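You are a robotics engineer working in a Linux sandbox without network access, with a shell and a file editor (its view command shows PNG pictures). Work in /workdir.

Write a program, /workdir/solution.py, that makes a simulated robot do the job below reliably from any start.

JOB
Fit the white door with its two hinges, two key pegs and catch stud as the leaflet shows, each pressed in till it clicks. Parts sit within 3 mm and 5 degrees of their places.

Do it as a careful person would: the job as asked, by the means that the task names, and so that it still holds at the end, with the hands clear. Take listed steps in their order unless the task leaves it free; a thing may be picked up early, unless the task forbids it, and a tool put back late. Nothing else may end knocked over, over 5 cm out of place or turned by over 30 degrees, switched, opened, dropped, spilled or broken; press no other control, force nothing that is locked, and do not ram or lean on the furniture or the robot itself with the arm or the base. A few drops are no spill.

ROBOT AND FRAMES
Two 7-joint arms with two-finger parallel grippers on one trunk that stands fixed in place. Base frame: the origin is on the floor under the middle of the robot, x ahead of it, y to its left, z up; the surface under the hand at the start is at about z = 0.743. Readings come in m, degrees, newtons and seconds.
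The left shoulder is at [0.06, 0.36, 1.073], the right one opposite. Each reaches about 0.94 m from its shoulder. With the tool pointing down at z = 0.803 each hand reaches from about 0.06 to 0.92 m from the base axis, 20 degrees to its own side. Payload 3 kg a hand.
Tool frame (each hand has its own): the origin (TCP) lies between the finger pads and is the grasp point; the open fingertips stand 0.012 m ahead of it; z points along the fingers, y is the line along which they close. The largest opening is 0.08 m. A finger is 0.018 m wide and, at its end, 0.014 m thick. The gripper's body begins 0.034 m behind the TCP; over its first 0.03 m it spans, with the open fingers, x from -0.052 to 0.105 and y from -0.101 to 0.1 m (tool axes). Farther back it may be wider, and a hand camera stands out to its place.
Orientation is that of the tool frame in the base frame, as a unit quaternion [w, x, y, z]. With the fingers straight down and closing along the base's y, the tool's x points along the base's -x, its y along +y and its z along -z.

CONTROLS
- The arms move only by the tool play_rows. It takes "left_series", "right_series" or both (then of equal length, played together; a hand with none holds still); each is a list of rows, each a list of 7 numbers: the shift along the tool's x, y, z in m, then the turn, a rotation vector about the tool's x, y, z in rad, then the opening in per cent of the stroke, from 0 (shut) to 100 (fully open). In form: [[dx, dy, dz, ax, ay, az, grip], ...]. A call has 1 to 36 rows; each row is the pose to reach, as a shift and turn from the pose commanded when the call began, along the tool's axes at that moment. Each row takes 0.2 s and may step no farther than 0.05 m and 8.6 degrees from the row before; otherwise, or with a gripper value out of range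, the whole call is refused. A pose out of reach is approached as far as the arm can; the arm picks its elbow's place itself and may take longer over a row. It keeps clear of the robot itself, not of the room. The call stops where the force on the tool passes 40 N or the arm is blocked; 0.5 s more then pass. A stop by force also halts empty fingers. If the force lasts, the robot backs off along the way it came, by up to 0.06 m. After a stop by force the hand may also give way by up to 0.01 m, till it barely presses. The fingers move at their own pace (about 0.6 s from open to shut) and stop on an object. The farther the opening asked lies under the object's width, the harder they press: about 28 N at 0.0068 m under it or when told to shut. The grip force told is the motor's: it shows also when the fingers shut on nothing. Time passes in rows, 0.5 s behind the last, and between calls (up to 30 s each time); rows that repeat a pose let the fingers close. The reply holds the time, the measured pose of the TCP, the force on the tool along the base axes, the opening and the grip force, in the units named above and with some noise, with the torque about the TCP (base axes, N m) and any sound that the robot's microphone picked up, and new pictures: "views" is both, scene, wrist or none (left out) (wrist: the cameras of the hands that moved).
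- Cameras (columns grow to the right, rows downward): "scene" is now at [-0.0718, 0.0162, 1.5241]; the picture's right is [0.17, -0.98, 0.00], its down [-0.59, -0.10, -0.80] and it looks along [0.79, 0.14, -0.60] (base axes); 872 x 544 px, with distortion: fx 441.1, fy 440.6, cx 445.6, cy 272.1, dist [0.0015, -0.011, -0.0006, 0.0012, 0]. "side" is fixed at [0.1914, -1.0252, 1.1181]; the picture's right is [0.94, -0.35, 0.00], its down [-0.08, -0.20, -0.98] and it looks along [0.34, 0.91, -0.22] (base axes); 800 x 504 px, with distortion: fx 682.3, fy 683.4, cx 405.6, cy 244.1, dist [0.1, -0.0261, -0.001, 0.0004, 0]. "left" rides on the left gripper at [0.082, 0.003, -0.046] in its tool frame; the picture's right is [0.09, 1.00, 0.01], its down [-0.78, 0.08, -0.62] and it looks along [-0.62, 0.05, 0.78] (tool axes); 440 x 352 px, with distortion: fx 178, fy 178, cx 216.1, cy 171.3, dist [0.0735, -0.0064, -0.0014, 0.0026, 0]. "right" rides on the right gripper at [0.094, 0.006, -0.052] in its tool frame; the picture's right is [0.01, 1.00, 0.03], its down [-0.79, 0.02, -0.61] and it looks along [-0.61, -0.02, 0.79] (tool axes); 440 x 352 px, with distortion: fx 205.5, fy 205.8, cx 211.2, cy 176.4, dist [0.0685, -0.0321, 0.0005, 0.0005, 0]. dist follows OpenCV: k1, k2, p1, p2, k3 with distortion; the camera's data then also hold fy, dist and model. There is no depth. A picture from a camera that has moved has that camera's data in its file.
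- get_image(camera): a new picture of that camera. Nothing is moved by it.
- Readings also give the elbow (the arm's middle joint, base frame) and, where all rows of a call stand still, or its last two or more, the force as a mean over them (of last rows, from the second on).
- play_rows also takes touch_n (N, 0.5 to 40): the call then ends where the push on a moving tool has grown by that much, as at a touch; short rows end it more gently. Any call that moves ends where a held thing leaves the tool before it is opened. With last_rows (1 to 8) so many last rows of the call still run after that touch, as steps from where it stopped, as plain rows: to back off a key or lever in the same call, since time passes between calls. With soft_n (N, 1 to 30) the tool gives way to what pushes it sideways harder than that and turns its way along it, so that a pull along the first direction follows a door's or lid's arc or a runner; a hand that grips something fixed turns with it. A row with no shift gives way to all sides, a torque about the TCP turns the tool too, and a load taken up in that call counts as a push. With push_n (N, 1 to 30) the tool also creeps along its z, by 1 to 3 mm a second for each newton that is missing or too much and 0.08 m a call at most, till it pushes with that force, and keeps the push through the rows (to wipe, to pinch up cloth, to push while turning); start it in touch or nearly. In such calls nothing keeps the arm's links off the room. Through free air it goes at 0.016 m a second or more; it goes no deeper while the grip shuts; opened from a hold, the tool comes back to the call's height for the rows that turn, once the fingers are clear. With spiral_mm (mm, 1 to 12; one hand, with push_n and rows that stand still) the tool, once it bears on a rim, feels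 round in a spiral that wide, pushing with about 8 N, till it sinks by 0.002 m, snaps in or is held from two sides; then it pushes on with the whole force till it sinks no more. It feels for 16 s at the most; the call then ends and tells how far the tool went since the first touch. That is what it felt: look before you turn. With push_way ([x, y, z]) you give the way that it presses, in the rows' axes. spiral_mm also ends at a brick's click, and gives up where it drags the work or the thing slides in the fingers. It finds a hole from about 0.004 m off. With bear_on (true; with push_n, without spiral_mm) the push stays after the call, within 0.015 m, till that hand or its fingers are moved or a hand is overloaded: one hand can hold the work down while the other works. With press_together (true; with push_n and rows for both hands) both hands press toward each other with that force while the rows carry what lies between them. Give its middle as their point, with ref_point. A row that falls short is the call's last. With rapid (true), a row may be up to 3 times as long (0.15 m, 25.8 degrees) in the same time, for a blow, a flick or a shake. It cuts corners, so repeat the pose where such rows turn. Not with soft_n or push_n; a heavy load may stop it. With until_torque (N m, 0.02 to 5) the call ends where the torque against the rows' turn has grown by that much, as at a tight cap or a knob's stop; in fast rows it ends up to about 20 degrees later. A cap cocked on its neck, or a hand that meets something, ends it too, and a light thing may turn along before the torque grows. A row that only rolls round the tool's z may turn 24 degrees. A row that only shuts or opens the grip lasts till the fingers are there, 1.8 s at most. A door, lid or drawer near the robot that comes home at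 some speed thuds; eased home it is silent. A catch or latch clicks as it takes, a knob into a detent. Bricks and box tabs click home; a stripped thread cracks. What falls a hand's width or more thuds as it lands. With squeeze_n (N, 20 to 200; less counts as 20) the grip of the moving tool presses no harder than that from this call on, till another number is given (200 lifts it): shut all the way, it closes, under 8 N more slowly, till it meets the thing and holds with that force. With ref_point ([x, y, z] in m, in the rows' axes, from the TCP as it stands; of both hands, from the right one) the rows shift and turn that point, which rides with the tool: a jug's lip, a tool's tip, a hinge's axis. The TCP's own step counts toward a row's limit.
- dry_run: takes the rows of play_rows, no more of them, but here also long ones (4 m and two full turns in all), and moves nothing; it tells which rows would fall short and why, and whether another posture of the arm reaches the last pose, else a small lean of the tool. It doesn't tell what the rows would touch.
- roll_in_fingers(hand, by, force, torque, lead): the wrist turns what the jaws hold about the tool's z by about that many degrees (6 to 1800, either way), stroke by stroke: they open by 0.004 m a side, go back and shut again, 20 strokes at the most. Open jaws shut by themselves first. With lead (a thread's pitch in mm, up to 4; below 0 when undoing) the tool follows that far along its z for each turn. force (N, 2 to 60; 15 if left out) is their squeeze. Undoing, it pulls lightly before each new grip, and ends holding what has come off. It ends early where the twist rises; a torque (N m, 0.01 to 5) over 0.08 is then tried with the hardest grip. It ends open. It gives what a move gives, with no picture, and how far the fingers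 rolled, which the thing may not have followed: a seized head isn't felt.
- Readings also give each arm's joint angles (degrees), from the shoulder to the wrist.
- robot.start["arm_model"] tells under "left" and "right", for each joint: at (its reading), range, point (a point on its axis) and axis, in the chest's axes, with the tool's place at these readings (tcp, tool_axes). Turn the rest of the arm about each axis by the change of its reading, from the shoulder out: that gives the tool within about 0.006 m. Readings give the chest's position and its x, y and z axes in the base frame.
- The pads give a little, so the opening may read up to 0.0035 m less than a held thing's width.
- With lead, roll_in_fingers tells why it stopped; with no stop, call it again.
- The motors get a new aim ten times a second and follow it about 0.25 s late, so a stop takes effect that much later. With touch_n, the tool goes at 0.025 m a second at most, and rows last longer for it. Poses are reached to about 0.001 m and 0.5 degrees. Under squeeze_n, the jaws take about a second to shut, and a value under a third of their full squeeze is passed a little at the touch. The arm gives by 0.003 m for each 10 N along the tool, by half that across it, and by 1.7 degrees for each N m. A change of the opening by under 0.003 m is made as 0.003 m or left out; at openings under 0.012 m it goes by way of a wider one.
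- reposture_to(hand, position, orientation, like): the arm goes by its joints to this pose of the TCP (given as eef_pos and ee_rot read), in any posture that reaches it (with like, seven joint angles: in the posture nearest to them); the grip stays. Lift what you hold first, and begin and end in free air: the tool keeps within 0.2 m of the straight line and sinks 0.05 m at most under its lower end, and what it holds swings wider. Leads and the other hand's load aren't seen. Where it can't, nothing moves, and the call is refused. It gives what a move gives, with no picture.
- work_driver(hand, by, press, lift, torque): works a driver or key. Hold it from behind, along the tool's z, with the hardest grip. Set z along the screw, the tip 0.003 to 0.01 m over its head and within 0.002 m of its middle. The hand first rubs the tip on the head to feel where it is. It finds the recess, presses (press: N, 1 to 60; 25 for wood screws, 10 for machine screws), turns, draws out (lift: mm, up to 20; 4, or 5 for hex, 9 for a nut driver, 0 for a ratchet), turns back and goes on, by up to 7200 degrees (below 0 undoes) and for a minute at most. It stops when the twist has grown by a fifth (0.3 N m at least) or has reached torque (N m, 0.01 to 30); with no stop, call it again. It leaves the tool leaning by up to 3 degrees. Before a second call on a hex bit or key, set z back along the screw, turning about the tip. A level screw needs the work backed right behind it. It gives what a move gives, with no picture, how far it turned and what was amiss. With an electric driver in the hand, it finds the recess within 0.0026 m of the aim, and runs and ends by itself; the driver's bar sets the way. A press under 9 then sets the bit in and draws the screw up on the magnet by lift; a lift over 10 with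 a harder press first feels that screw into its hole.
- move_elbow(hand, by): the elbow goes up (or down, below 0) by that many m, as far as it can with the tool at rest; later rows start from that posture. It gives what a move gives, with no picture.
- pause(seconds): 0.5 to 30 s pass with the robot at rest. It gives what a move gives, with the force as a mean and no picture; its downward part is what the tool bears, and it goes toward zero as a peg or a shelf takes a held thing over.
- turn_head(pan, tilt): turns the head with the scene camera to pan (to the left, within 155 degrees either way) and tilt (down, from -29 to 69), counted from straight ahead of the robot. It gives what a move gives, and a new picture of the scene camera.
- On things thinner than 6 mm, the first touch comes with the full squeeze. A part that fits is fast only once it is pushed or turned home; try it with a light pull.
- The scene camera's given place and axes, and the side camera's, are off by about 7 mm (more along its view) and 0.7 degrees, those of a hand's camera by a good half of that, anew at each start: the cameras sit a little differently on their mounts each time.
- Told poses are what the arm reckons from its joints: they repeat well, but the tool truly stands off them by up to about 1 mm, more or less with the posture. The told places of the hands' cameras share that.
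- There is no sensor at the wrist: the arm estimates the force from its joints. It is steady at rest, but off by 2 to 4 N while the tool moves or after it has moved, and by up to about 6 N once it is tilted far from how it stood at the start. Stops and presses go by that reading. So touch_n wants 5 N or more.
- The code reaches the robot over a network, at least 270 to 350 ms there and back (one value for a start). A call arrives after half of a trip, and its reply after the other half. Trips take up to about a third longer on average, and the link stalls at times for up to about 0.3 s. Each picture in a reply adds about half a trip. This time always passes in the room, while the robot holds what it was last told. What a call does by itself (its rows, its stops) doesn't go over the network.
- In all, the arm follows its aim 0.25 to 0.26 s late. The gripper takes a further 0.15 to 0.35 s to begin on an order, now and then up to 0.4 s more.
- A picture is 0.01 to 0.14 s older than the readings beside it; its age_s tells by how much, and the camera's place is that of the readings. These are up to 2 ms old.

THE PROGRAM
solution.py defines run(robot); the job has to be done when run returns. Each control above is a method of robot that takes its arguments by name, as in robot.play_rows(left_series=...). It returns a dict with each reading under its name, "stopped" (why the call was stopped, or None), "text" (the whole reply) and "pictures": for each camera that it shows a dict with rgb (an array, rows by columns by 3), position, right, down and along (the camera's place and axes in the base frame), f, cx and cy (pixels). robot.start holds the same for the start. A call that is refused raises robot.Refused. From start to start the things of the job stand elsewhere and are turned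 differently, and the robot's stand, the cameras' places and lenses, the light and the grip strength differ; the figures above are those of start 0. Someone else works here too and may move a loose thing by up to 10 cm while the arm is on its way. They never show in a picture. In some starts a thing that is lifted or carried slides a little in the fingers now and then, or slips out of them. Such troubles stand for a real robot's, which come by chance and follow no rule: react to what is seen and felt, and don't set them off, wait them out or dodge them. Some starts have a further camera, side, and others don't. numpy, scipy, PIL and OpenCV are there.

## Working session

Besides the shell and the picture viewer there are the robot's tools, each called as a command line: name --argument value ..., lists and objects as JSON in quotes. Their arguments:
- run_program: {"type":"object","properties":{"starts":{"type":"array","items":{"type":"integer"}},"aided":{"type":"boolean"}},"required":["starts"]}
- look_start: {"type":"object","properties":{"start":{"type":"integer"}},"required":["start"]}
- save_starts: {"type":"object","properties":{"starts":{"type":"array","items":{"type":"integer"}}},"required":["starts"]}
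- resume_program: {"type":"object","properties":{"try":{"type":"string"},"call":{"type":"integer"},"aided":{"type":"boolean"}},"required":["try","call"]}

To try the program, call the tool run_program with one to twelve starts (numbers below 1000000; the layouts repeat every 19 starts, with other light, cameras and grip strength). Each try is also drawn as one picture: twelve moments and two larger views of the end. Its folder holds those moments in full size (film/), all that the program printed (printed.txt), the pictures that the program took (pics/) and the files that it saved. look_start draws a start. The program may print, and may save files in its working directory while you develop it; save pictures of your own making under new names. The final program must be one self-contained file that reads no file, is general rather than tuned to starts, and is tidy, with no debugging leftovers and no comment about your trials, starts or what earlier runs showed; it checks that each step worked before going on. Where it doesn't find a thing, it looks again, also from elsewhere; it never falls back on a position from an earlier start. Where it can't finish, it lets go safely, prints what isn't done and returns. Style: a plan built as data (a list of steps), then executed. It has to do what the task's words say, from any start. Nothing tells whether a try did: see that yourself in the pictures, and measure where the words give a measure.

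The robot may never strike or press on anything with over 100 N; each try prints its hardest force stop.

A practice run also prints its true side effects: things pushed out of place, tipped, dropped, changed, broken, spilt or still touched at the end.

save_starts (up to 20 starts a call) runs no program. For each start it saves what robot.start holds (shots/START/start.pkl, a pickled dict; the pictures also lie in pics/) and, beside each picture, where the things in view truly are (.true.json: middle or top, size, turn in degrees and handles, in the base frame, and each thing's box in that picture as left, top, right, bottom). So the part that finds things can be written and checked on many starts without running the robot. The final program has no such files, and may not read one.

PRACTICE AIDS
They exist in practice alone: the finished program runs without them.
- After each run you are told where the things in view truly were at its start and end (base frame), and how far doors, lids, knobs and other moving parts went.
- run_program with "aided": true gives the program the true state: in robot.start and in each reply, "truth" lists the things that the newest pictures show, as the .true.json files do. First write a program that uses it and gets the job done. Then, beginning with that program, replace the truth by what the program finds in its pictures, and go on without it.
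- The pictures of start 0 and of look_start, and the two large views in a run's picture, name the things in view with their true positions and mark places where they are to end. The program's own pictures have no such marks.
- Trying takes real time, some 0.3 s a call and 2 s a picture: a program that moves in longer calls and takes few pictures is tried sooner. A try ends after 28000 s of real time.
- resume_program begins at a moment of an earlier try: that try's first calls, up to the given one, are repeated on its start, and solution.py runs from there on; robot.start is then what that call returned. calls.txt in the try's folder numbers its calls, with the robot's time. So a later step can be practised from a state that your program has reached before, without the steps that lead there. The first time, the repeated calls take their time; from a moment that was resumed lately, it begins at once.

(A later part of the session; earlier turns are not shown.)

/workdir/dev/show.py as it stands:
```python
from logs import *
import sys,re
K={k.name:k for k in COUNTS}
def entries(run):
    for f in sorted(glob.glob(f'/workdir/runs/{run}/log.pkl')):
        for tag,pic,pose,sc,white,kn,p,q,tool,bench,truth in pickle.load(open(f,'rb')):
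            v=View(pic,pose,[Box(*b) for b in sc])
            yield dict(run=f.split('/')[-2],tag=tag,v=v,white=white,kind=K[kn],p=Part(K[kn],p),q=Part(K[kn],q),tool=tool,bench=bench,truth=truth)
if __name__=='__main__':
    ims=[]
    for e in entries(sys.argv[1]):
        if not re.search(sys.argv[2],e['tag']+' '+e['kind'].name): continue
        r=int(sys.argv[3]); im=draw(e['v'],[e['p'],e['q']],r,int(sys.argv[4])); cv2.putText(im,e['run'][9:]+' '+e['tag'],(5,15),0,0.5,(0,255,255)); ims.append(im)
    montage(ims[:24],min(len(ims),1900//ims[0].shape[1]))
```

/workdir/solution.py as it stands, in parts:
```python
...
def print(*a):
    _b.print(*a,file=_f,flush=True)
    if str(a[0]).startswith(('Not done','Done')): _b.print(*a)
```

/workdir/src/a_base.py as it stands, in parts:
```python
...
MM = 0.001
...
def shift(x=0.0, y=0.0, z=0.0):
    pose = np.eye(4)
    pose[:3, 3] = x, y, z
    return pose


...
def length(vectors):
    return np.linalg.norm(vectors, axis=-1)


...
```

run_program --starts '[0,1,2,3,4,5]' --aided true

```text
start 0: the program ran to its end; ended at 1316 s after 565 calls; force stops 0; side effects: none; picture: runs/012_start0/film.png
truly, at the start (base frame, m): catch stud middle [0.71, -0.262, 0.751], turned 93.0 degrees; key peg middle [0.674, -0.165, 0.752], turned 175.0 degrees; key peg middle [0.656, -0.123, 0.752], turned 103.0 degrees; cup hinge middle [0.561, 0.511, 0.753], turned 144.0 degrees; cup hinge middle [0.752, 0.445, 0.753], turned 130.0 degrees; key cupboard door middle [0.729, 0.145, 0.752], turned -80.0 degrees
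truly, at the end (base frame, m): catch stud middle [0.63, 0.127, 0.769], turned -4.0 degrees; key peg middle [0.766, 0.15, 0.778], turned 166.0 degrees; key peg middle [0.696, 0.138, 0.776], turned -142.0 degrees; cup hinge middle [0.7, 0.036, 0.798], turned -50.0 degrees; cup hinge middle [0.634, 0.011, 0.765], turned -80.0 degrees
Not done: fit the right hinge.
Not done: fit the left hinge.

start 1: the program ran to its end; ended at 1111 s after 477 calls; force stops 1, the hardest at 46 N; side effects: none; picture: runs/012_start1/film.png
truly, at the start (base frame, m): catch stud middle [0.647, -0.421, 0.746], turned -137.0 degrees; key peg middle [0.538, -0.406, 0.747], turned 161.0 degrees; key peg middle [0.713, -0.414, 0.747], turned -94.0 degrees; cup hinge middle [0.788, 0.218, 0.747], turned 70.0 degrees; cup hinge middle [0.623, 0.261, 0.747], turned -42.0 degrees; key cupboard door middle [0.711, -0.082, 0.747], turned -100.0 degrees
truly, at the end (base frame, m): catch stud middle [0.611, -0.066, 0.763], turned 143.0 degrees; key peg middle [0.676, -0.078, 0.772], turned 171.0 degrees; key peg middle [0.746, -0.089, 0.77], turned 110.0 degrees; cup hinge middle [0.722, 0.004, 0.781], turned 178.0 degrees; cup hinge middle [0.728, 0.01, 0.759], turned 171.0 degrees
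Not done: fit the right hinge.
Not done: fit the left hinge.

start 2: the program ran to its end; ended at 726 s after 332 calls; force stops 1, the hardest at 64 N; side effects: none; picture: runs/012_start2/film.png
truly, at the start (base frame, m): catch stud middle [0.808, -0.251, 0.751], turned -157.0 degrees; key peg middle [0.845, -0.075, 0.752], turned -134.0 degrees; key peg middle [0.797, -0.085, 0.752], turned -89.0 degrees; cup hinge middle [0.622, 0.443, 0.753], turned -136.0 degrees; cup hinge middle [0.82, 0.472, 0.753], turned 0.0 degrees; key cupboard door middle [0.701, 0.143, 0.752], turned -80.0 degrees
truly, at the end (base frame, m): catch stud middle [0.601, 0.127, 0.768], turned 176.0 degrees; key peg middle [0.667, 0.138, 0.776], turned -154.0 degrees; key peg middle [0.737, 0.151, 0.776], turned -139.0 degrees; cup hinge middle [0.825, 0.033, 0.794], turned -80.0 degrees; cup hinge middle [0.797, 0.29, 0.761], turned -80.0 degrees

start 3: the program ran to its end; ended at 1153 s after 474 calls; force stops 0; side effects: none; picture: runs/012_start3/film.png
truly, at the start (base frame, m): catch stud middle [0.807, -0.268, 0.744], turned -89.0 degrees; key peg middle [0.669, -0.297, 0.746], turned -107.0 degrees; key peg middle [0.577, -0.266, 0.746], turned 131.0 degrees; cup hinge middle [0.765, 0.354, 0.746], turned -36.0 degrees; cup hinge middle [0.883, 0.273, 0.746], turned -116.0 degrees; key cupboard door middle [0.723, 0.037, 0.745], turned -98.0 degrees
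truly, at the end (base frame, m): catch stud middle [0.621, 0.05, 0.762], turned 126.0 degrees; key peg middle [0.686, 0.04, 0.77], turned 167.0 degrees; key peg middle [0.757, 0.031, 0.769], turned -127.0 degrees; cup hinge middle [0.643, -0.07, 0.769], turned 138.0 degrees; cup hinge middle [0.762, -0.002, 0.761], turned 124.0 degrees
Not done: fit the right hinge.
Not done: fit the left hinge.

start 4: the program ran to its end; ended at 739 s after 318 calls; force stops 0; side effects: none; picture: runs/012_start4/film.png
truly, at the start (base frame, m): catch stud middle [0.719, -0.065, 0.747], turned -128.0 degrees; key peg middle [0.627, -0.152, 0.749], turned 158.0 degrees; key peg middle [0.891, 0.079, 0.749], turned 62.0 degrees; cup hinge middle [0.557, 0.507, 0.749], turned -44.0 degrees; cup hinge middle [0.695, 0.487, 0.749], turned 48.0 degrees; key cupboard door middle [0.713, 0.18, 0.748], turned -80.0 degrees
truly, at the end (base frame, m): catch stud middle [0.613, 0.164, 0.765], turned -156.0 degrees; key peg middle [0.749, 0.188, 0.773], turned 160.0 degrees; key peg middle [0.679, 0.175, 0.772], turned -153.0 degrees; cup hinge middle [0.837, 0.071, 0.79], turned -80.0 degrees; cup hinge middle [0.785, 0.32, 0.76], turned -80.0 degrees

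start 5: the program ran to its end; ended at 1183 s after 492 calls; force stops 0; side effects: none; picture: runs/012_start5/film.png
truly, at the start (base frame, m): catch stud middle [0.56, -0.204, 0.757], turned -112.0 degrees; key peg middle [0.785, -0.149, 0.758], turned -75.0 degrees; key peg middle [0.76, -0.278, 0.758], turned -21.0 degrees; cup hinge middle [0.718, 0.368, 0.758], turned 155.0 degrees; cup hinge middle [0.928, 0.353, 0.758], turned 50.0 degrees; key cupboard door middle [0.732, 0.078, 0.758], turned -91.0 degrees
truly, at the end (base frame, m): catch stud middle [0.631, 0.079, 0.774], turned 177.0 degrees; key peg middle [0.768, 0.077, 0.782], turned -148.0 degrees; key peg middle [0.698, 0.079, 0.782], turned 163.0 degrees; cup hinge middle [0.738, 0.008, 0.777], turned -54.0 degrees; cup hinge middle [0.675, -0.067, 0.782], turned 156.0 degrees
Not done: fit the right hinge.
Not done: fit the left hinge.
```

```bash
cd /workdir && for s in 0 1 2 3 4 5; do echo == $s; grep -E '!!|RESULT|^[a-zA-Z]' runs/012_start$s/notes.txt; done
```

```text
== 0
fit the catch stud: the catch stud is not where it was
fit the catch stud: the catch stud is not where it was
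 179 RESULT catch stud True
 216 RESULT key peg True
 243 RESULT key peg True
fit the right hinge: the cup hinge does not go into its hole
fit the right hinge: the cup hinge does not go into its hole
fit the right hinge: no way
fit the right hinge: no way
Not done: fit the right hinge.
fit the left hinge: no way
fit the left hinge: no way
fit the left hinge: no way
fit the left hinge: no way
Not done: fit the left hinge.
cpu 175
== 1
 120 RESULT catch stud True
 155 RESULT key peg True
 193 RESULT key peg True
 225 !! reposture_to stopped (left hand): the force on the tool passed its limit at 46 N (the readings are from after the stop)
fit the right hinge: the left arm did not get through: stopped (left hand): the force on the tool passed its limit at 46 N (the readings are from after the stop); the commanded pose is now the measured one
fit the right hinge: the fingers met something beside the cup hinge
fit the right hinge: no way
fit the right hinge: no way
Not done: fit the right hinge.
fit the left hinge: no way
fit the left hinge: no way
fit the left hinge: no way
fit the left hinge: no way
Not done: fit the left hinge.
cpu 169
== 2
 117 RESULT catch stud True
 151 RESULT key peg True
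 193 RESULT key peg True
 203 !! play_rows stopped in row 1 (left hand): the force on the tool passed its limit at 64 N (the readings are from after the stop)
 254 RESULT cup hinge True
 331 RESULT cup hinge False
cpu 53
== 3
 116 RESULT catch stud True
 152 RESULT key peg True
 191 RESULT key peg True
fit the right hinge: the left arm did not get through: None
fit the right hinge: the cup hinge is not where it was
fit the right hinge: the cup hinge is not where it was
fit the right hinge: the cup hinge is not where it was
Not done: fit the right hinge.
fit the left hinge: the cup hinge is not where it was
fit the left hinge: the cup hinge is not where it was
fit the left hinge: the cup hinge is not where it was
fit the left hinge: no way
Not done: fit the left hinge.
cpu 177
== 4
 112 RESULT catch stud True
 151 RESULT key peg True
 191 RESULT key peg True
 240 RESULT cup hinge True
 317 RESULT cup hinge False
cpu 49
== 5
 101 RESULT catch stud True
 136 RESULT key peg True
 175 RESULT key peg True
fit the right hinge: the cup hinge does not go into its hole
fit the right hinge: the fingers met something beside the cup hinge
fit the right hinge: the cup hinge is not where it was
fit the right hinge: no way
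Not done: fit the right hinge.
fit the left hinge: no way
fit the left hinge: no way
fit the left hinge: no way
fit the left hinge: no way
Not done: fit the left hinge.
cpu 154
```

```bash
cd /workdir && for s in 2 4; do echo == $s; awk '$1>=191' runs/012_start$s/notes.txt | cut -c1-170 | head -42; done; cd dev; python show.py 012_start4 'inge' 100 2
```

```text
== 2
 191 push l 18 F [-4.  2. 15.] w 0.012 heard: snap
 191 inserted l [-4.6 -1.9 -0.4] 0.01237 F [-4.  2. 15.] w 0.012 heard: snap
 193 RESULT key peg True
 193 plan l:w17z42a87/0->inge0(0,89,-90) l:w17z72a72/0->inge1(-35,-95,180) l:w17z64a-28/0->inge0(102,-130,0)
 199 hover l inge0(-27,309,-55)0.51 d[0.  0.9 0.2] r[ 0.3 -0.  -0.1] true[ 0.2 -0.1  0.5] dtilt 1 w 0.045
 203 !! play_rows stopped in row 1 (left hand): the force on the tool passed its limit at 64 N (the readings are from after the stop)
 203 shut l 0.017 F [-1. -0.  1.] w 0.0176 stopped in row 1 (left hand): the force on the tool passed its limit at 64 N (the readings are from after the stop)
 205 held l inge0(-26,309,-55)0.50 d[ 2.4  0.4 -2.1] r[ 0.3 -5.3  0.2] true[-0.7  0.3  0.4] dtilt 1 w 0.0176
 207 held l inge0(1,79,-89)0.40 d[-10.    1.4  -8.4] r[0.6 0.4 0.2] true[-0.1 -0.4  0.5] dtilt 1 w 0.0176
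 209 down l [ 0.4 -0.1  1.1] F [-1. -1.  2.] w 0.0176 stopped in row 8 (left hand): touch
 215 hover l inge0(-0,90,-91)0.29 d[ 0.2 -0.1  1.1] r[-0.7  0.   0.2] true[ 0.9 -0.5  0.3] dtilt 1 w 0.0446
 219 shut l 0.017 F [-2. -0.  4.] w 0.0178 
 221 held l inge0(0,90,-91)0.25 d[-5.6 -0.5  0.8] r[-0.6  9.6  0.5] true[-0.6 -0.1 -1.2] dtilt 1 w 0.0178
 228 held l inge0(-32,-94,-180)0.40 d[-3.2 -1.4  2.5] r[-0.6  8.   0.4] true[ 0.1 -1.1 -2.2] dtilt 1 w 0.0176
 230 down l [-0.  -0.   3.2] F [-3.  1.  1.] w 0.0176 stopped in row 6 (left hand): touch
 239 hover l inge1(-36,-95,-179)0.21 d[ 1.2 -0.3  0. ] r[0.  0.  0.7] true[-0.4 -0.6  0.6] dtilt 0 w 0.0448
 243 shut l 0.017 F [ 0. -1.  3.] w 0.018 
 245 held l inge0(-35,-95,180)0.29 d[-1.8  0.  -0.2] r[-1.1 -3.  -0.5] true[-0.9 -0.4  0. ] dtilt -0 w 0.018
 247 held l inge0(99,-130,0)0.31 d[-2.9  0.3  0.4] r[-0.1 -0.3  0.2] true[-1.9  0.6  0.1] dtilt -0 w 0.018
 250 entered l [ 0.4 -0.4  0.8] 0.01072 F [-0. -2.  2.] w 0.018 
 251 push l 18 F [-3.  1. 18.] w 0.018 
 252 push l 25 F [-6.  4. 24.] w 0.018 heard: snap
 252 inserted l [ 0.7 -1.1 -0.3] 0.01182 F [-6.  4. 24.] w 0.018 heard: snap
 254 RESULT cup hinge True
 254 plan l:w17z42a102/0->inge0(0,89,-90) l:w17z72a72/0->inge1(-35,-95,180) l:w17z64a-0/0->inge0(102,130,0)
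 262 hover l inge0(172,306,81)0.57 d[-0.1 -0.1 -0.5] r[ 2.4  0.  -0.5] true[0.3 0.3 0.7] dtilt 1 w 0.045
 266 shut l 0.017 F [ 0. -0.  1.] w 0.018 
 268 held l inge0(172,308,81)0.53 d[ 0.3  0.5 -1.9] r[ 0.3 -8.5 -0.1] true[-0.2  0.3  1.6] dtilt 1 w 0.018
 275 held l inge0(1,81,-92)0.42 d[-1.6  0.9 -8.7] r[ -1.1 -21.3  -0.1] true[ 0.4 -0.1  2. ] dtilt 1 w 0.018
 277 down l [-0.  -0.5  1. ] F [ 0. -0.  1.] w 0.018 stopped in row 7 (left hand): touch
 283 hover l inge0(-0,92,-91)0.29 d[ 0.5 -0.3  2.5] r[-1.   0.   0.2] true[ 1.1 -0.3  1.2] dtilt 1 w 0.045
 285 hover l inge0(-0,92,-91)0.27 d[0.1 0.1 0.3] r[ 0.1 -0.  -0. ] true[ 0.6 -0.1 -1.2] dtilt 1 w 0.045
 289 shut l 0.017 F [-2. -1.  1.] w 0.0176 
 291 held l inge0(-0,88,-91)0.18 d[-0.4  0.1 -4.2] r[ 0.3 -0.4  0. ] true[-0.4  0.  -0.9] dtilt 1 w 0.0176
 298 held l inge0(-36,-95,-180)0.51 d[ 0.8 -0.2 -0.2] r[-0.4  0.8  0.1] true[-0.5 -1.1 -2.3] dtilt 1 w 0.0176
 300 down l [-0.5  0.4  3.1] F [-2. -0.  0.] w 0.0176 stopped in row 6 (left hand): touch
 307 hover l inge1(-37,-95,179)0.45 d[ 1.6 -0.   0. ] r[ 0.   0.  -0.9] true[ 0.6 -0.7  0.6] dtilt 0 w 0.0448
 309 hover l inge1(-37,-95,180)0.46 d[0.1 0.  0. ] r[0.  0.  0.7] true[-1.  -0.7  0.6] dtilt 0 w 0.0448
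 313 shut l 0.017 F [0. 0. 1.] w 0.018 
 315 held l inge0(-36,-95,180)0.30 d[-1.2  0.1  1.8] r[-0.1 -0.9 -0.2] true[-0.1 -0.1  1.1] dtilt 0 w 0.018
 318 held l inge0(98,130,0)0.19 d[-4.4  0.5 -0.3] r[-0.1  3.4  0.3] true[20.6  0.6  2.4] dtilt 39 w 0.018
 321 entered l [ 0.3 -0.2 -0.3] 0.01177 F [-0. -0.  1.] w 0.018 
== 4
 191 RESULT key peg True
 191 plan l:w17z57a57/0->inge1(-35,-95,180) l:w17z64a-28/0->inge0(102,-130,0)
 199 hover l inge0(-97,348,35)0.55 d[-0.1 -0.5 -0.4] r[-0.9  0.   0.2] true[ 1.5  0.1 -0.2] dtilt 1 w 0.0451
 203 shut l 0.017 F [-4. -0.  1.] w 0.0181 
 205 held l inge0(-97,349,36)0.58 d[ 2.8  0.1 -1.4] r[ 0.4 -3.   0. ] true[ 1.6 -0.  -1.5] dtilt 1 w 0.0181
 212 held l inge0(-36,-95,180)0.26 d[ 0.9 -0.3 -1. ] r[ 0.3 -1.5 -0.1] true[ 1.4 -0.6 -0.4] dtilt 1 w 0.0181
 214 down l [ 0.4 -0.2  3. ] F [ 0. -2.  2.] w 0.0181 stopped in row 5 (left hand): touch
 223 hover l inge1(-39,-95,180)0.23 d[3.7 0.  0. ] r[ 0.   0.  -0.4] true[1.9 0.5 2.2] dtilt 0 w 0.0451
 225 hover l inge1(-39,-95,-179)0.24 d[0.3 0.1 0. ] r[0.  0.  1.1] true[-1.8  0.4  2.2] dtilt 0 w 0.0451
 229 shut l 0.017 F [-0.  1.  3.] w 0.0181 
 231 held l inge0(-39,-95,-180)0.22 d[-0.6  0.3  0.8] r[-0.2 -0.1 -0.2] true[-1.5 -0.5  1.9] dtilt -0 w 0.0181
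 233 held l inge0(101,-130,0)0.35 d[-1.9  0.3  0.8] r[ 0.3 -1.6  0.2] true[-0.6 -0.2  2.5] dtilt -0 w 0.0181
 236 entered l [ 0.2 -0.4 -0.2] 0.01174 F [ 0. -0. -0.] w 0.0181 
 237 push l 18 F [-3.  3. 18.] w 0.0181 
 238 push l 25 F [-6.  7. 24.] w 0.0181 heard: snap
 238 inserted l [ 0.5 -0.6 -1.2] 0.01274 F [-6.  7. 24.] w 0.0181 heard: snap
 240 RESULT cup hinge True
 240 plan l:w17z42a72/0->inge0(0,89,-90) l:w17z72a72/0->inge1(-35,-95,180) l:w17z64a-0/0->inge0(102,130,0)
 248 hover l inge0(35,305,127)0.51 d[ 0.1 -0.7  0.3] r[-0.5 -0.   0.1] true[ 1.3 -0.6 -0.1] dtilt 1 w 0.0451
 252 shut l 0.017 F [-1.  1.  1.] w 0.0181 
 254 held l inge0(36,305,127)0.44 d[ 0.8 -0.2 -0.6] r[-0.4 -0.9 -0.9] true[ 1.1 -0.4 -0.2] dtilt 1 w 0.0181
 257 held l inge0(-0,89,-90)0.42 d[ 0.2 -0.   0. ] r[ 0.1 -0.6  0.1] true[ 1.2  1.  -0.2] dtilt 1 w 0.0181
 259 down l [-0.2  0.5  0.4] F [3. 2. 1.] w 0.0181 stopped in row 8 (left hand): touch
 265 hover l inge0(-0,90,-92)0.20 d[ 0.3 -0.2  1.2] r[-2.2  0.   0.5] true[1.5 1.  0.5] dtilt 1 w 0.0451
 267 hover l inge0(-0,96,-93)0.21 d[ 1.3 -0.4  6. ] r[-0.7 -0.   0.1] true[ 1.3  1.2 -0.7] dtilt 1 w 0.0451
 269 hover l inge0(-0,95,-93)0.21 d[-0.3  0.3 -1.5] r[-0.4 -0.   0.1] true[ 0.   1.7 -6.7] dtilt 1 w 0.0451
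 273 shut l 0.017 F [2. 0. 5.] w 0.0178 
 275 held l inge0(-2,102,-93)0.39 d[ 0.9 -1.9  7.7] r[ 0.1 -0.3  0.4] true[ 0.1  0.7 -5. ] dtilt 1 w 0.0174
 282 held l inge0(-33,-95,-180)0.42 d[-1.   0.4 -4. ] r[ 0.1  1.9 -0. ] true[-0.6  0.1 -5.5] dtilt 1 w 0.0174
 283 down l [-0.3 -0.2  8.6] F [-1.  1.  2.] w 0.0174 stopped in row 11 (left hand): touch
 292 hover l inge1(-37,-96,179)0.42 d[2.3 0.6 0. ] r[ 0.   0.  -1.1] true[1.  0.6 2.2] dtilt 0 w 0.0444
 294 hover l inge1(-37,-96,179)0.42 d[ 0.2 -0.1  0. ] r[0.  0.  0.3] true[-1.4  0.   2.2] dtilt 0 w 0.0444
 298 shut l 0.017 F [1. 1. 2.] w 0.0181 
 300 held l inge0(-36,-95,179)0.33 d[-1.5  0.1  1.8] r[-0.2 -3.5 -0. ] true[-1.7  0.4  2.6] dtilt 0 w 0.0181
 303 held l inge0(103,131,0)0.22 d[1.5 0.7 2.2] r[ 0.5 -9.9  0.3] true[16.6  0.3  4. ] dtilt 31 w 0.0181
 306 entered l [0.7 0.4 8.8] 0.002695 F [-1. -1. -1.] w 0.0181 stopped in row 11 (left hand): touch
 307 push l 12 F [-0.  1.  1.] w 0.0181 the left tool went since the first touch: [-0.0004, -0.0019, -0.0111] | stopped in row 11 (left hand): it sank and bears again, or
 308 push l 18 F [-8. -1. 18.] w 0.0181 
 309 push l 25 F [-8. -3. 24.] w 0.0185 
 310 push l 30 F [-6. -3. 30.] w 0.0185 
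 310 inserted l [  4.7  -5.6 -10.8] 0.02229 F [-6. -3. 30.] w 0.0185 
 316 top l [ 0.2  0.3 -3.7] F [-1.  2.  1.] w 0.0 
```

View /workdir/pics/a.png

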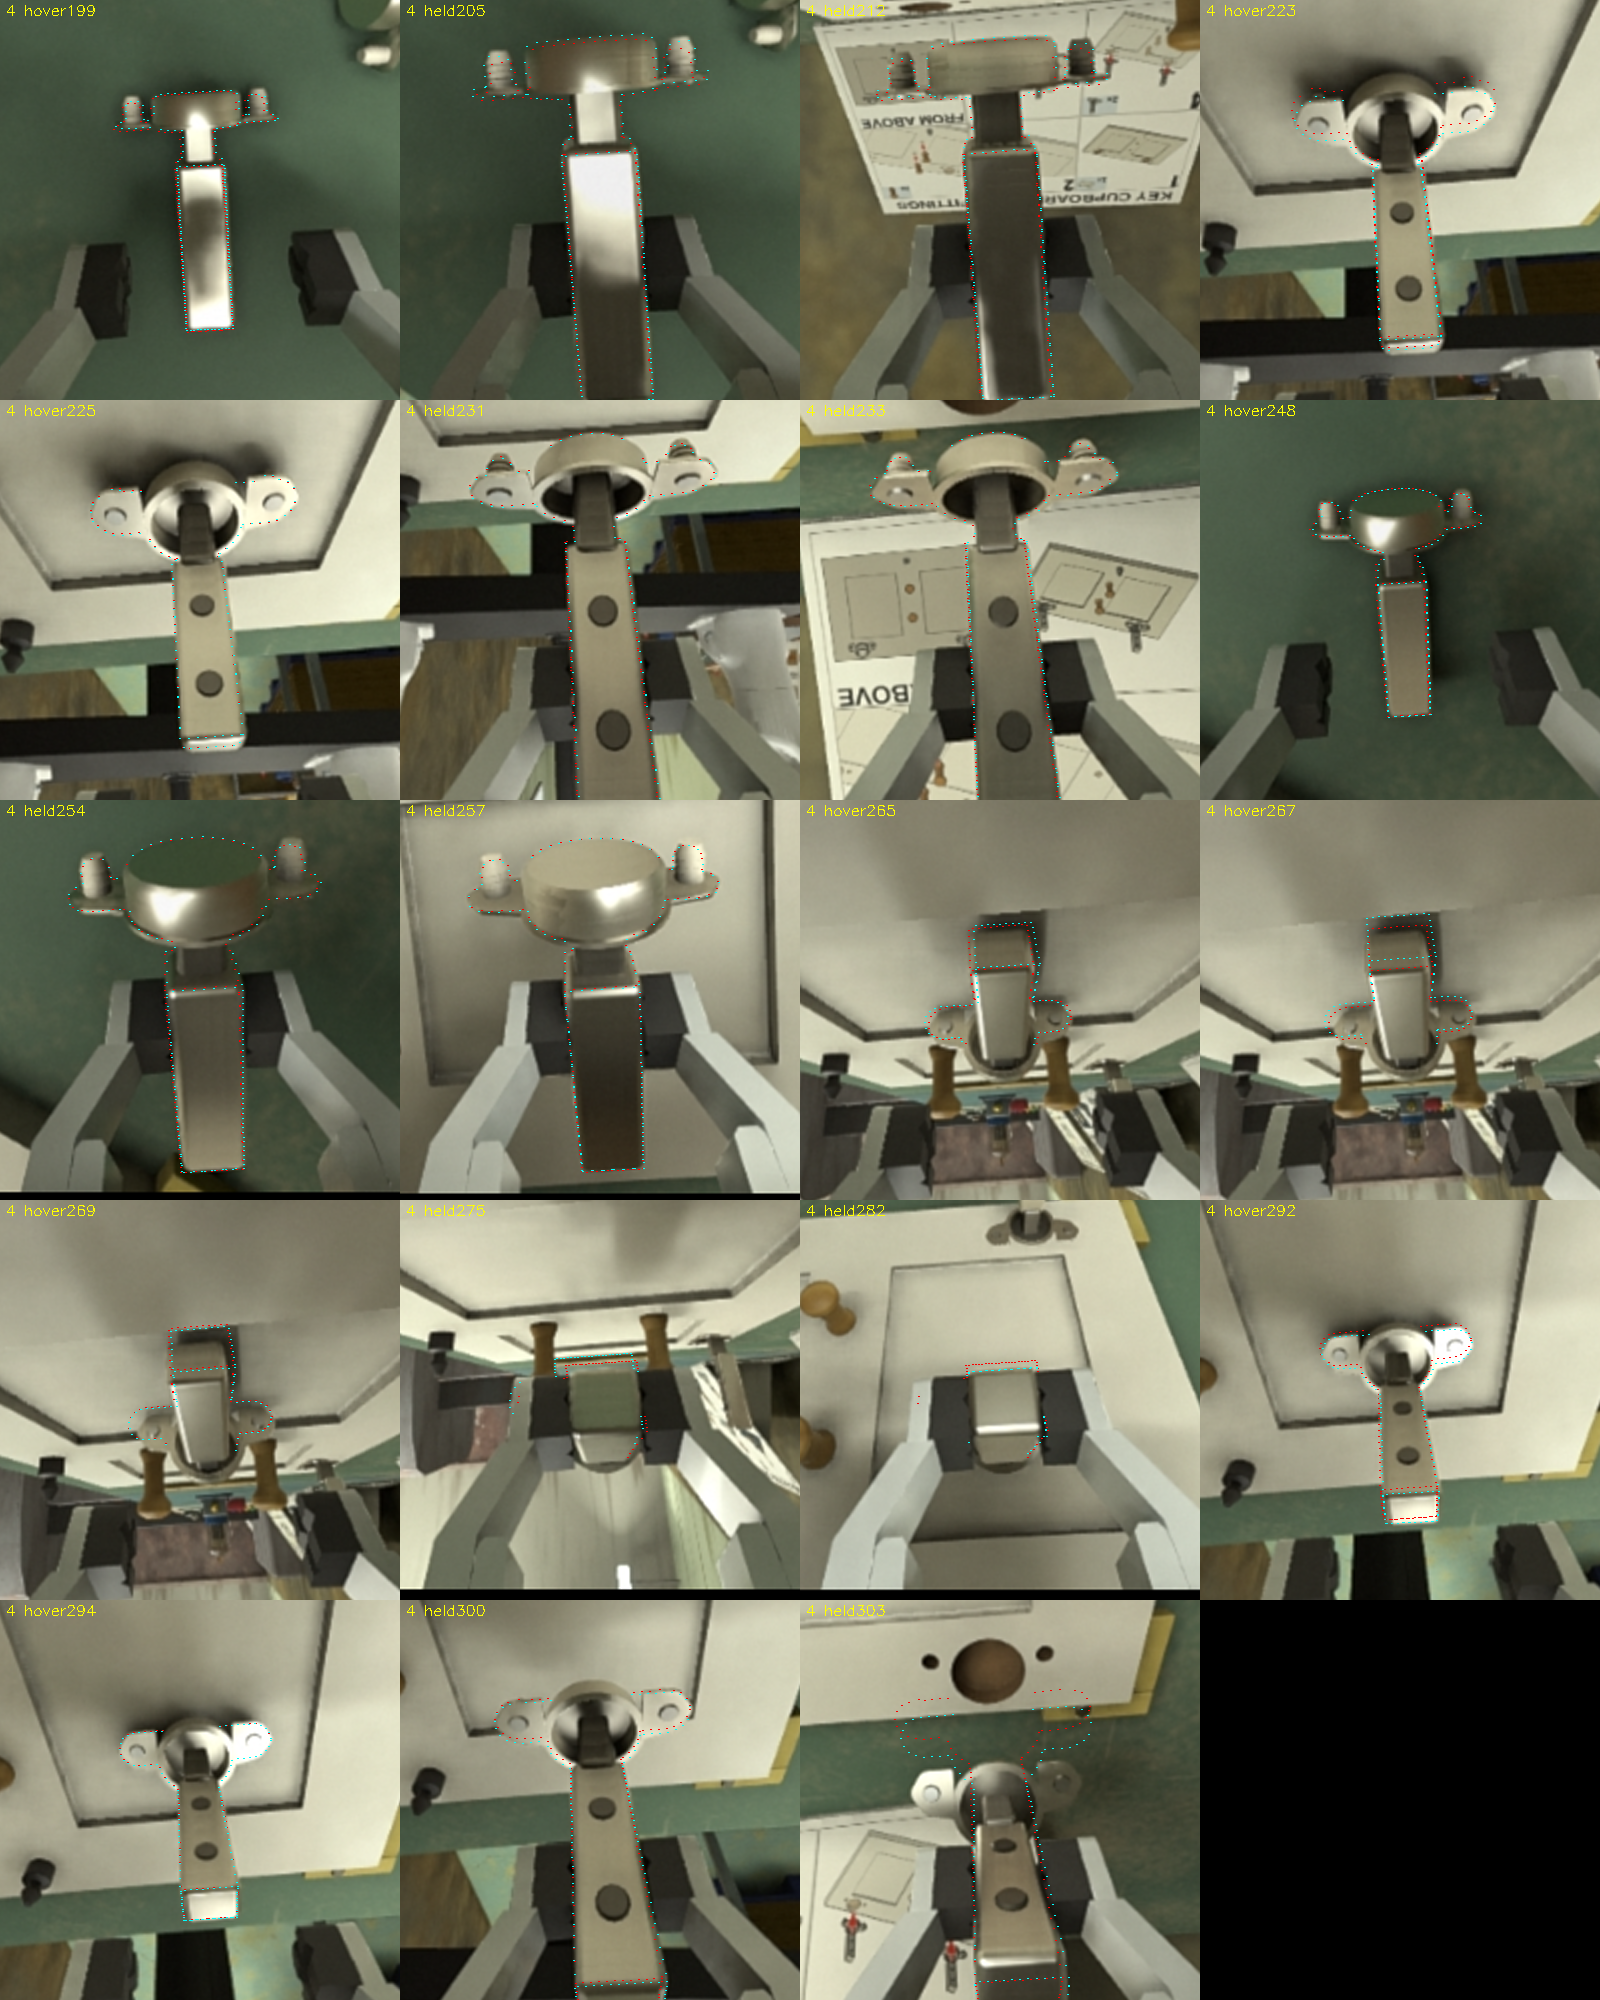

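```bash
cd /workdir && for s in 0 1 3; do echo == $s; grep -B6 'RESULT key' runs/012_start$s/notes.txt | grep -E 'held . peg0\((-?[234][0-9]),|entered|push|inserted' | cut -c1-200; done; grep -B3 -A1 'get through' runs/012_start[13]/notes.txt | cut -c1-200; sed -n 1,12p runs/012_start0/notes.txt | cut -c1-200;  sed -n 222,232p runs/012_start3/calls.txt | cut -c1-250
```

```text
== 0
 208 held l peg0(36,-1,135)0.40 d[-1.7 -0.3  0.3] r[-0.1 -0.6  0. ] true[-0.6  0.3  0.4] dtilt 2 w 0.0122
 211 entered l [-0.5  0.8  8.7] 0.003282 F [-0.  1.  3.] w 0.0122 stopped in row 9 (left hand): touch
 212 push l 12 F [-1. -0.  4.] w 0.0122 the left tool went since the first touch: [-0.0024, -0.0002, -0.0035] | stopped in row 11 (left hand): it sank and bears again, or is held from two sides
 213 push l 18 F [-6.  2. 19.] w 0.0122 
 214 push l 25 F [-5.  3. 26.] w 0.0122 heard: snap
 214 inserted l [-2.5  1.  -0.7] 0.01268 F [-5.  3. 26.] w 0.0122 heard: snap
 235 held l peg0(-32,0,-165)0.34 d[-2.3 -0.  -0.3] r[ 0.  -1.6  0. ] true[-1.1 -0.1 -0.8] dtilt -0 w 0.012
 238 entered l [-0.3  0.2 12.1] -0.0001177 F [ 0. -1.  1.] w 0.012 stopped in row 7 (left hand): touch
 239 push l 12 F [ 2. -1.  2.] w 0.012 the left tool went since the first touch: [-0.0032, -0.0015, -0.0078] | stopped in row 11 (left hand): it sank and bears again, or is held from two sides
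 240 push l 18 F [-2.  2. 18.] w 0.012 
 241 push l 25 F [-4.  4. 24.] w 0.012 heard: snap
 241 inserted l [-3.  -0.6 -0.2] 0.01218 F [-4.  4. 24.] w 0.012 heard: snap
== 1
 148 held l peg0(37,-2,135)0.37 d[-2.  -0.1  0.1] r[ 0.1 -1.6  0.1] true[-1.1  0.1 -0.6] dtilt 1 w 0.012
 151 entered l [-0.5 -0.2 10.4] 0.001627 F [-2.  1.  3.] w 0.012 stopped in row 8 (left hand): touch
 152 push l 12 F [-3.  1.  1.] w 0.012 the left tool went since the first touch: [-0.0008, -0.0009, -0.0043] | stopped in row 11 (left hand): it sank and bears again, or is held from two sides
 153 push l 18 F [-9.  3. 17.] w 0.012 heard: snap
 153 inserted l [-0.  -0.8 -0.1] 0.01213 F [-9.  3. 17.] w 0.012 heard: snap
 185 held l peg0(-33,-0,165)0.40 d[-2.1 -0.2  0.2] r[-0.3 -2.1 -0. ] true[ 0.   0.2 -0.1] dtilt 1 w 0.012
 188 entered l [ 0.4  0.2 11.5] 0.0005268 F [-2. -0.  2.] w 0.012 stopped in row 8 (left hand): touch
 189 push l 12 F [ 0. -0.  3.] w 0.012 the left tool went since the first touch: [-0.0003, -0.0011, -0.0073] | stopped in row 11 (left hand): it sank and bears again, or is held from two sides
 190 push l 18 F [-7.  3. 18.] w 0.012 
 191 push l 25 F [-11.   5.  26.] w 0.012 heard: snap
 191 inserted l [ 0.3 -1.1 -0.4] 0.01243 F [-11.   5.  26.] w 0.012 heard: snap
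== 3
 145 held r peg0(35,1,-135)0.43 d[-1.1 -0.5  0.4] r[ 0.2 -2.9  0.1] true[-0.7  0.4 -0.3] dtilt 1 w 0.012
 148 entered r [-0.  -0.2  7.5] 0.004479 F [-1. -0. -0.] w 0.012 stopped in row 12 (right hand): touch
 149 push r 12 F [-2. -0. -0.] w 0.012 the right tool went since the first touch: [-0.0012, 0.0007, -0.0041] | stopped in row 11 (right hand): it sank and bears again, or is held from two sides
 150 push r 18 F [-8. -6. 17.] w 0.012 heard: snap
 150 inserted r [-0.6  0.5 -0.6] 0.01258 F [-8. -6. 17.] w 0.012 heard: snap
 183 held l peg0(-34,1,-165)0.37 d[-0.9 -0.1 -0. ] r[ 0. -3. -0.] true[0.5 0.4 0.4] dtilt 1 w 0.0123
 186 entered l [0.4 0.4 7.6] 0.00444 F [ 0.  1. -0.] w 0.0123 stopped in row 11 (left hand): touch
 187 push l 12 F [1. 2. 1.] w 0.012 the left tool went since the first touch: [-0.0037, -0.0005, -0.0038] | stopped in row 11 (left hand): it sank and bears again, or is held from two sides
 188 push l 18 F [-5.  4. 18.] w 0.012 
 189 push l 25 F [-5.  5. 25.] w 0.012 heard: snap
 189 inserted l [-2.  -0.5 -0.4] 0.01244 F [-5.  5. 25.] w 0.012 heard: snap
runs/012_start1/notes.txt- 220 shut l 0.017 F [-0.  1.  4.] w 0.0177 
runs/012_start1/notes.txt- 222 held l inge0(1,100,-88)0.45 d[ 1.4  0.7 11.6] r[ 2.1 -0.5 -0.2] true[ 0.   0.  -0.5] dtilt 0 w 0.0177
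runs/012_start1/notes.txt- 225 !! reposture_to stopped (left hand): the force on the tool passed its limit at 46 N (the readings are from after the stop)
runs/012_start1/notes.txt:fit the right hinge: the left arm did not get through: stopped (left hand): the force on the tool passed its limit at 46 N (the readings are from after the stop); the command
runs/012_start1/notes.txt- 231 held l inge0(-1,87,-90)0.41 d[-1.9 -0.5 -1.3] r[ 0.3  0.7 -0.1] true[-1.1 -0.   2.8] dtilt -2 w 0.0177
--
runs/012_start3/notes.txt- 214 hover l inge0(1,89,-89)0.24 d[-0.   1.4 -0.1] r[ 0.7  0.  -0.1] true[1.3 0.5 0.4] dtilt 1 w 0.0451
runs/012_start3/notes.txt- 218 shut l 0.017 F [-0.  0. -2.] w 0.0179 
runs/012_start3/notes.txt- 220 held l inge0(3,93,-88)0.20 d[1.1 1.4 3.7] r[ 1.   1.3 -0.2] true[0.6 0.1 1. ] dtilt 1 w 0.0179
runs/012_start3/notes.txt:fit the right hinge: the left arm did not get through: None
runs/012_start3/notes.txt- 230 held l inge0(-35,-94,-150)0.50 d[-0.7  0.  15.7] r[-0.8  6.2 -0.1] true[-4.5 -0.7 20.7] dtilt 14 w 0.0176
  22 measured right 46 0.1422 -0.0002263 [0.7292 0.1447 0.7433]
  42 measured left 38 0.134 0.0002609 [0.7292 0.1445 0.7434]
  69 survey peg0(-106,-296,85)0.80 stud0(-87,-398,-146)0.76 peg0(-116,-252,13)0.74 inge0(73,292,-149)0.53 inge0(-104,388,-136)0.47 stud0(48,295,-41)0.32 stud0(-114,367,120)0.31 stud0(271,158,-176)0.23
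  69 plan r:w16z17a90/0->stud0(-100,-120,-20) r:w16z20a40/0->stud0(-102,0,0)
  72 hover r stud0(-89,-400,-137)0.07 d[ 0.   0.3 -3.5] r[9. 0. 0.] true[ -0.1 -70.3 -19.1] dtilt 0 w 0.0435
fit the catch stud: the catch stud is not where it was
 101 survey peg0(-106,-296,84)0.80 peg0(-116,-252,13)0.75 stud0(-122,-335,36)0.71 inge0(73,292,-149)0.53 inge0(-104,389,-136)0.47 stud0(-114,369,114)0.31 stud0(47,295,-45)0.31 stud0(278,158,29)0.22 st
 101 plan r:w16z17a90/0->stud0(-100,-120,-20) r:w16z20a40/0->stud0(-102,0,0)
 104 hover r stud0(-122,-335,36)0.72 d[0.  0.1 0.1] r[ 0.3 -0.   0. ] true[ 0.  -0.1 -0.1] dtilt 0 w 0.0435
 108 shut r 0.016 F [-1. -2.  1.] w 0.0147 
 110 held r stud0(-122,-335,35)0.34 d[-0.2 -0.3 -0.1] r[-0.4 -1.4 -0. ] true[-0.5  0.  -0.4] dtilt 0 w 0.0147
 112 held r stud0(-99,-121,-20)0.56 d[-0.5 -0.5 -0.9] r[-0.6 -0.8  0. ] true[-0.3  0.2 -0.2] dtilt 0 w 0.0147
222 519.3 s reposture_to
223 521.3 s play_rows
224 522.6 s reposture_to
225 523.9 s reposture_to
226 525.2 s reposture_to
227 526.5 s reposture_to
228 527.9 s reposture_to
229 528.9 s reposture_to
230 530.1 s play_rows
231 533.5 s play_rows
232 536.0 s play_rows
```

```bash
cd /workdir && cat src/a_base.py > solution.py && cat >> solution.py <<'EOF'
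def run(robot):
    np.set_printoptions(suppress=True,precision=1)
    st=[robot.start]
    def pose():
        p=shift(*st[0]['left_eef_pos']); p[:3,:3]=Rotation.from_quat(np.roll(st[0]['left_ee_rot'],-1)).as_matrix(); return p
    P0=pose(); cmd=np.zeros(3)
    def go(x,y,z,n=3,**k):
        d=np.array([x,y,z-33.])-cmd; cmd[:]+=d
        v=P0[:3,:3].T@d*MM
        rows=[[*(v*min(1,(i+1)/n)).tolist(),0,0,0,0] for i in range(n+2)]
        st[0]=robot.play_rows(left_series=rows,**k); return st[0]
    for off in ((0,0),(-1,0),(1,0),(0,1),(0,-1),(-2,0)):
        go(*off,3,10); F0=np.array(st[0]['left_ft_force']); print('offset',off)
        for z in np.arange(0,-11.1,-1):
            r=go(*off,z); F=np.array(r['left_ft_force'])-F0
            if length(F)>2.5 or z<-10.5: print('  ',z,(pose()[:3,3]-P0[:3,3])/MM+(0,0,33),F,'heard' in r['text'] and 'SNAP' or '')
            if F[2]>9: break
        r=go(*off,z,views='wrist'); print('  ',[(t['centre'],t['tilt']) for t in r['truth'] if t['name']=='key peg'])
    go(0,0,3,10)
    print([k for k in r])
EOF
```

```text
(no output)
```

resume_program --try "012_start3" --call 183 --aided true

```text
start 3: the program ran to its end; ended at 560 s after 72 calls; force stops 0; side effects: kd peg0 is still touched; picture: runs/013_start3/film.png
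truly, at the start (base frame, m): catch stud middle [0.807, -0.268, 0.744], turned -89.0 degrees; key peg middle [0.669, -0.297, 0.746], turned -107.0 degrees; key peg middle [0.577, -0.266, 0.746], turned 131.0 degrees; cup hinge middle [0.765, 0.354, 0.746], turned -36.0 degrees; cup hinge middle [0.883, 0.273, 0.746], turned -116.0 degrees; key cupboard door middle [0.723, 0.037, 0.745], turned -98.0 degrees
truly, at the end (base frame, m): catch stud middle [0.622, 0.052, 0.762], turned 126.0 degrees; key peg middle [0.69, 0.042, 0.783], turned 173.0 degrees; key peg middle [0.758, 0.033, 0.769], turned -127.0 degrees; cup hinge middle [0.765, 0.354, 0.746], turned -36.0 degrees; cup hinge middle [0.883, 0.273, 0.746], turned -116.0 degrees; key cupboard door middle [0.723, 0.038, 0.745], turned -98.0 degrees; fittings leaflet middle [1.014, -0.032, 0.869], turned -93.0 degrees
] [0.8 0.1 4.5] 
   -8.0 [ 0.2  0.  -6.5] [1.  0.2 3.9] 
   -9.0 [ 0.2  0.  -6.9] [0.8 0.4 4.9] 
   -10.0 [ 0.1  0.  -7. ] [0.6 0.6 5.7] 
   -11.0 [ 0.2  0.1 -7.4] [0.1 1.3 7.6] 
   [([0.688, 0.042, 0.774], 0), ([0.757, 0.033, 0.769], 1)]
offset (-1, 0)
   -4.0 [-0.5  0.1 -3.4] [0.7 1.5 2.8] 
   -5.0 [-0.7  0.3 -4.3] [0.5 1.6 3.5] 
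   -6.0 [-0.7  0.3 -4.5] [0.3 1.8 4.4] 
   -7.0 [-0.4  0.2 -5.1] [0.  1.9 5.2] 
   -8.0 [-0.4  0.3 -6.4] [0.1 1.9 4.9] 
   -9.0 [-0.4  0.3 -6.8] [-0.2  2.2  6. ] 
   -10.0 [-0.5  0.5 -7.4] [-0.7  2.8  7.9] 
   -11.0 [-0.5  0.5 -7.5] [-1.   3.1  8.8] 
   [([0.688, 0.042, 0.774], 0), ([0.757, 0.033, 0.769], 0)]
offset (1, 0)
   -2.0 [ 1.6  0.3 -0.9] [-0.7  0.3  4.1] 
   -3.0 [ 1.6  0.3 -0.9] [-1.2  0.7  6. ] 
   -4.0 [ 1.5  0.3 -0.9] [-1.8  1.1  7.8] 
   -5.0 [ 1.5  0.2 -0.9] [-2.3  1.6  9.6] 
   [([0.69, 0.042, 0.781], 0), ([0.757, 0.033, 0.769], 0)]
offset (0, 1)
   -3.0 [ 0.5  0.4 -3.2] [-0.3 -0.3  2.7] 
   -4.0 [ 0.3  0.6 -4.1] [-0.1 -0.3  3.9] 
   -5.0 [ 0.2  0.7 -4.3] [ 0.1 -1.2  4.9] 
   -6.0 [ 0.4  0.5 -6. ] [-2.2 -0.2  4.6] 
   -7.0 [ 0.2  0.6 -6.2] [ 0.4 -0.9  4.9] 
   -8.0 [ 0.5  0.5 -7.2] [-2.5  0.5  6.9] 
   -9.0 [ 0.4  0.6 -7.3] [ 0.1 -0.1  7.7] 
   -10.0 [ 0.5  0.6 -7.6] [-2.7  0.1  9.5] 
   [([0.689, 0.043, 0.774], 0), ([0.758, 0.033, 0.769], 0)]
offset (0, -1)
   -1.0 [ 1.2 -1.4 -0.9] [ 0.2 -0.6  2.8] 
   -2.0 [ 1.2 -1.4 -0.9] [-0.8  0.   5. ] 
   -3.0 [ 1.2 -1.4 -0.9] [-1.3  0.4  6.8] 
   -4.0 [ 1.2 -1.4 -0.9] [-1.9  0.9  8.6] 
   -5.0 [ 1.2 -1.5 -0.9] [-2.4  1.4 10.4] 
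   [([0.69, 0.041, 0.781], 0), ([0.758, 0.033, 0.769], 0)]
offset (-2, 0)
   -3.0 [-0.3  0.2 -2.9] [2.3 0.9 2.5] 
   -4.0 [-0.3  0.2 -3.7] [2.6 1.2 3.2] 
   -5.0 [-0.3  0.1 -4.1] [2.2 1.6 4.4] 
   -6.0 [-0.3  0.1 -4.9] [1.8 2.1 4.9] 
   -7.0 [-0.2  0.5 -6.7] [2.2 2.  4.9] 
   -8.0 [-0.2  0.5 -6.8] [1.8 2.2 6. ] 
   -9.0 [-0.2  0.5 -7.2] [1.5 2.4 7.4] 
   -10.0 [-0.4  0.5 -7.5] [1.1 2.7 8.1] 
   -11.0 [-0.4  0.4 -7.9] [1.  3.  9.3] 
   [([0.688, 0.042, 0.774], 1), ([0.758, 0.033, 0.769], 0)]
['stopped', 'text', 'clock', 'left_eef_pos', 'left_ee_rot', 'left_ft_force', 'left_mean force', 'left_moment', 'left_width', 'left_gripper_force', 'left_joint angles', 'left_elbow', 'right_eef_pos', 'right_ee_rot', 'right_ft_force', 'right_mean force', 'right_moment', 'right_width', 'right_gripper_force', 'right_joint angles', 'right_elbow', "left joints allow a turn about the tool's z of", 'chest position', 'chest axes', 'head pan, tilt', 'truth', 'pictures']
```

```bash
cd /workdir && cat runs/013*/printed.txt | cut -c1-200
```

```text
offset (0, 0)
   -5.0 [ 0.5 -0.3 -4.1] [ 1.2 -0.5  2.4] 
   -6.0 [ 0.5 -0.3 -4.4] [ 0.9 -0.2  3.3] 
   -7.0 [ 0.2  0.  -4.9] [0.8 0.1 4.5] 
   -8.0 [ 0.2  0.  -6.5] [1.  0.2 3.9] 
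   -9.0 [ 0.2  0.  -6.9] [0.8 0.4 4.9] 
   -10.0 [ 0.1  0.  -7. ] [0.6 0.6 5.7] 
   -11.0 [ 0.2  0.1 -7.4] [0.1 1.3 7.6] 
   [([0.688, 0.042, 0.774], 0), ([0.757, 0.033, 0.769], 1)]
offset (-1, 0)
   -4.0 [-0.5  0.1 -3.4] [0.7 1.5 2.8] 
   -5.0 [-0.7  0.3 -4.3] [0.5 1.6 3.5] 
   -6.0 [-0.7  0.3 -4.5] [0.3 1.8 4.4] 
   -7.0 [-0.4  0.2 -5.1] [0.  1.9 5.2] 
   -8.0 [-0.4  0.3 -6.4] [0.1 1.9 4.9] 
   -9.0 [-0.4  0.3 -6.8] [-0.2  2.2  6. ] 
   -10.0 [-0.5  0.5 -7.4] [-0.7  2.8  7.9] 
   -11.0 [-0.5  0.5 -7.5] [-1.   3.1  8.8] 
   [([0.688, 0.042, 0.774], 0), ([0.757, 0.033, 0.769], 0)]
offset (1, 0)
   -2.0 [ 1.6  0.3 -0.9] [-0.7  0.3  4.1] 
   -3.0 [ 1.6  0.3 -0.9] [-1.2  0.7  6. ] 
   -4.0 [ 1.5  0.3 -0.9] [-1.8  1.1  7.8] 
   -5.0 [ 1.5  0.2 -0.9] [-2.3  1.6  9.6] 
   [([0.69, 0.042, 0.781], 0), ([0.757, 0.033, 0.769], 0)]
offset (0, 1)
   -3.0 [ 0.5  0.4 -3.2] [-0.3 -0.3  2.7] 
   -4.0 [ 0.3  0.6 -4.1] [-0.1 -0.3  3.9] 
   -5.0 [ 0.2  0.7 -4.3] [ 0.1 -1.2  4.9] 
   -6.0 [ 0.4  0.5 -6. ] [-2.2 -0.2  4.6] 
   -7.0 [ 0.2  0.6 -6.2] [ 0.4 -0.9  4.9] 
   -8.0 [ 0.5  0.5 -7.2] [-2.5  0.5  6.9] 
   -9.0 [ 0.4  0.6 -7.3] [ 0.1 -0.1  7.7] 
   -10.0 [ 0.5  0.6 -7.6] [-2.7  0.1  9.5] 
   [([0.689, 0.043, 0.774], 0), ([0.758, 0.033, 0.769], 0)]
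offset (0, -1)
   -1.0 [ 1.2 -1.4 -0.9] [ 0.2 -0.6  2.8] 
   -2.0 [ 1.2 -1.4 -0.9] [-0.8  0.   5. ] 
   -3.0 [ 1.2 -1.4 -0.9] [-1.3  0.4  6.8] 
   -4.0 [ 1.2 -1.4 -0.9] [-1.9  0.9  8.6] 
   -5.0 [ 1.2 -1.5 -0.9] [-2.4  1.4 10.4] 
   [([0.69, 0.041, 0.781], 0), ([0.758, 0.033, 0.769], 0)]
offset (-2, 0)
   -3.0 [-0.3  0.2 -2.9] [2.3 0.9 2.5] 
   -4.0 [-0.3  0.2 -3.7] [2.6 1.2 3.2] 
   -5.0 [-0.3  0.1 -4.1] [2.2 1.6 4.4] 
   -6.0 [-0.3  0.1 -4.9] [1.8 2.1 4.9] 
   -7.0 [-0.2  0.5 -6.7] [2.2 2.  4.9] 
   -8.0 [-0.2  0.5 -6.8] [1.8 2.2 6. ] 
   -9.0 [-0.2  0.5 -7.2] [1.5 2.4 7.4] 
   -10.0 [-0.4  0.5 -7.5] [1.1 2.7 8.1] 
   -11.0 [-0.4  0.4 -7.9] [1.  3.  9.3] 
   [([0.688, 0.042, 0.774], 1), ([0.758, 0.033, 0.769], 0)]
['stopped', 'text', 'clock', 'left_eef_pos', 'left_ee_rot', 'left_ft_force', 'left_mean force', 'left_moment', 'left_width', 'left_gripper_force', 'left_joint angles', 'left_elbow', 'right_eef_pos', '
```

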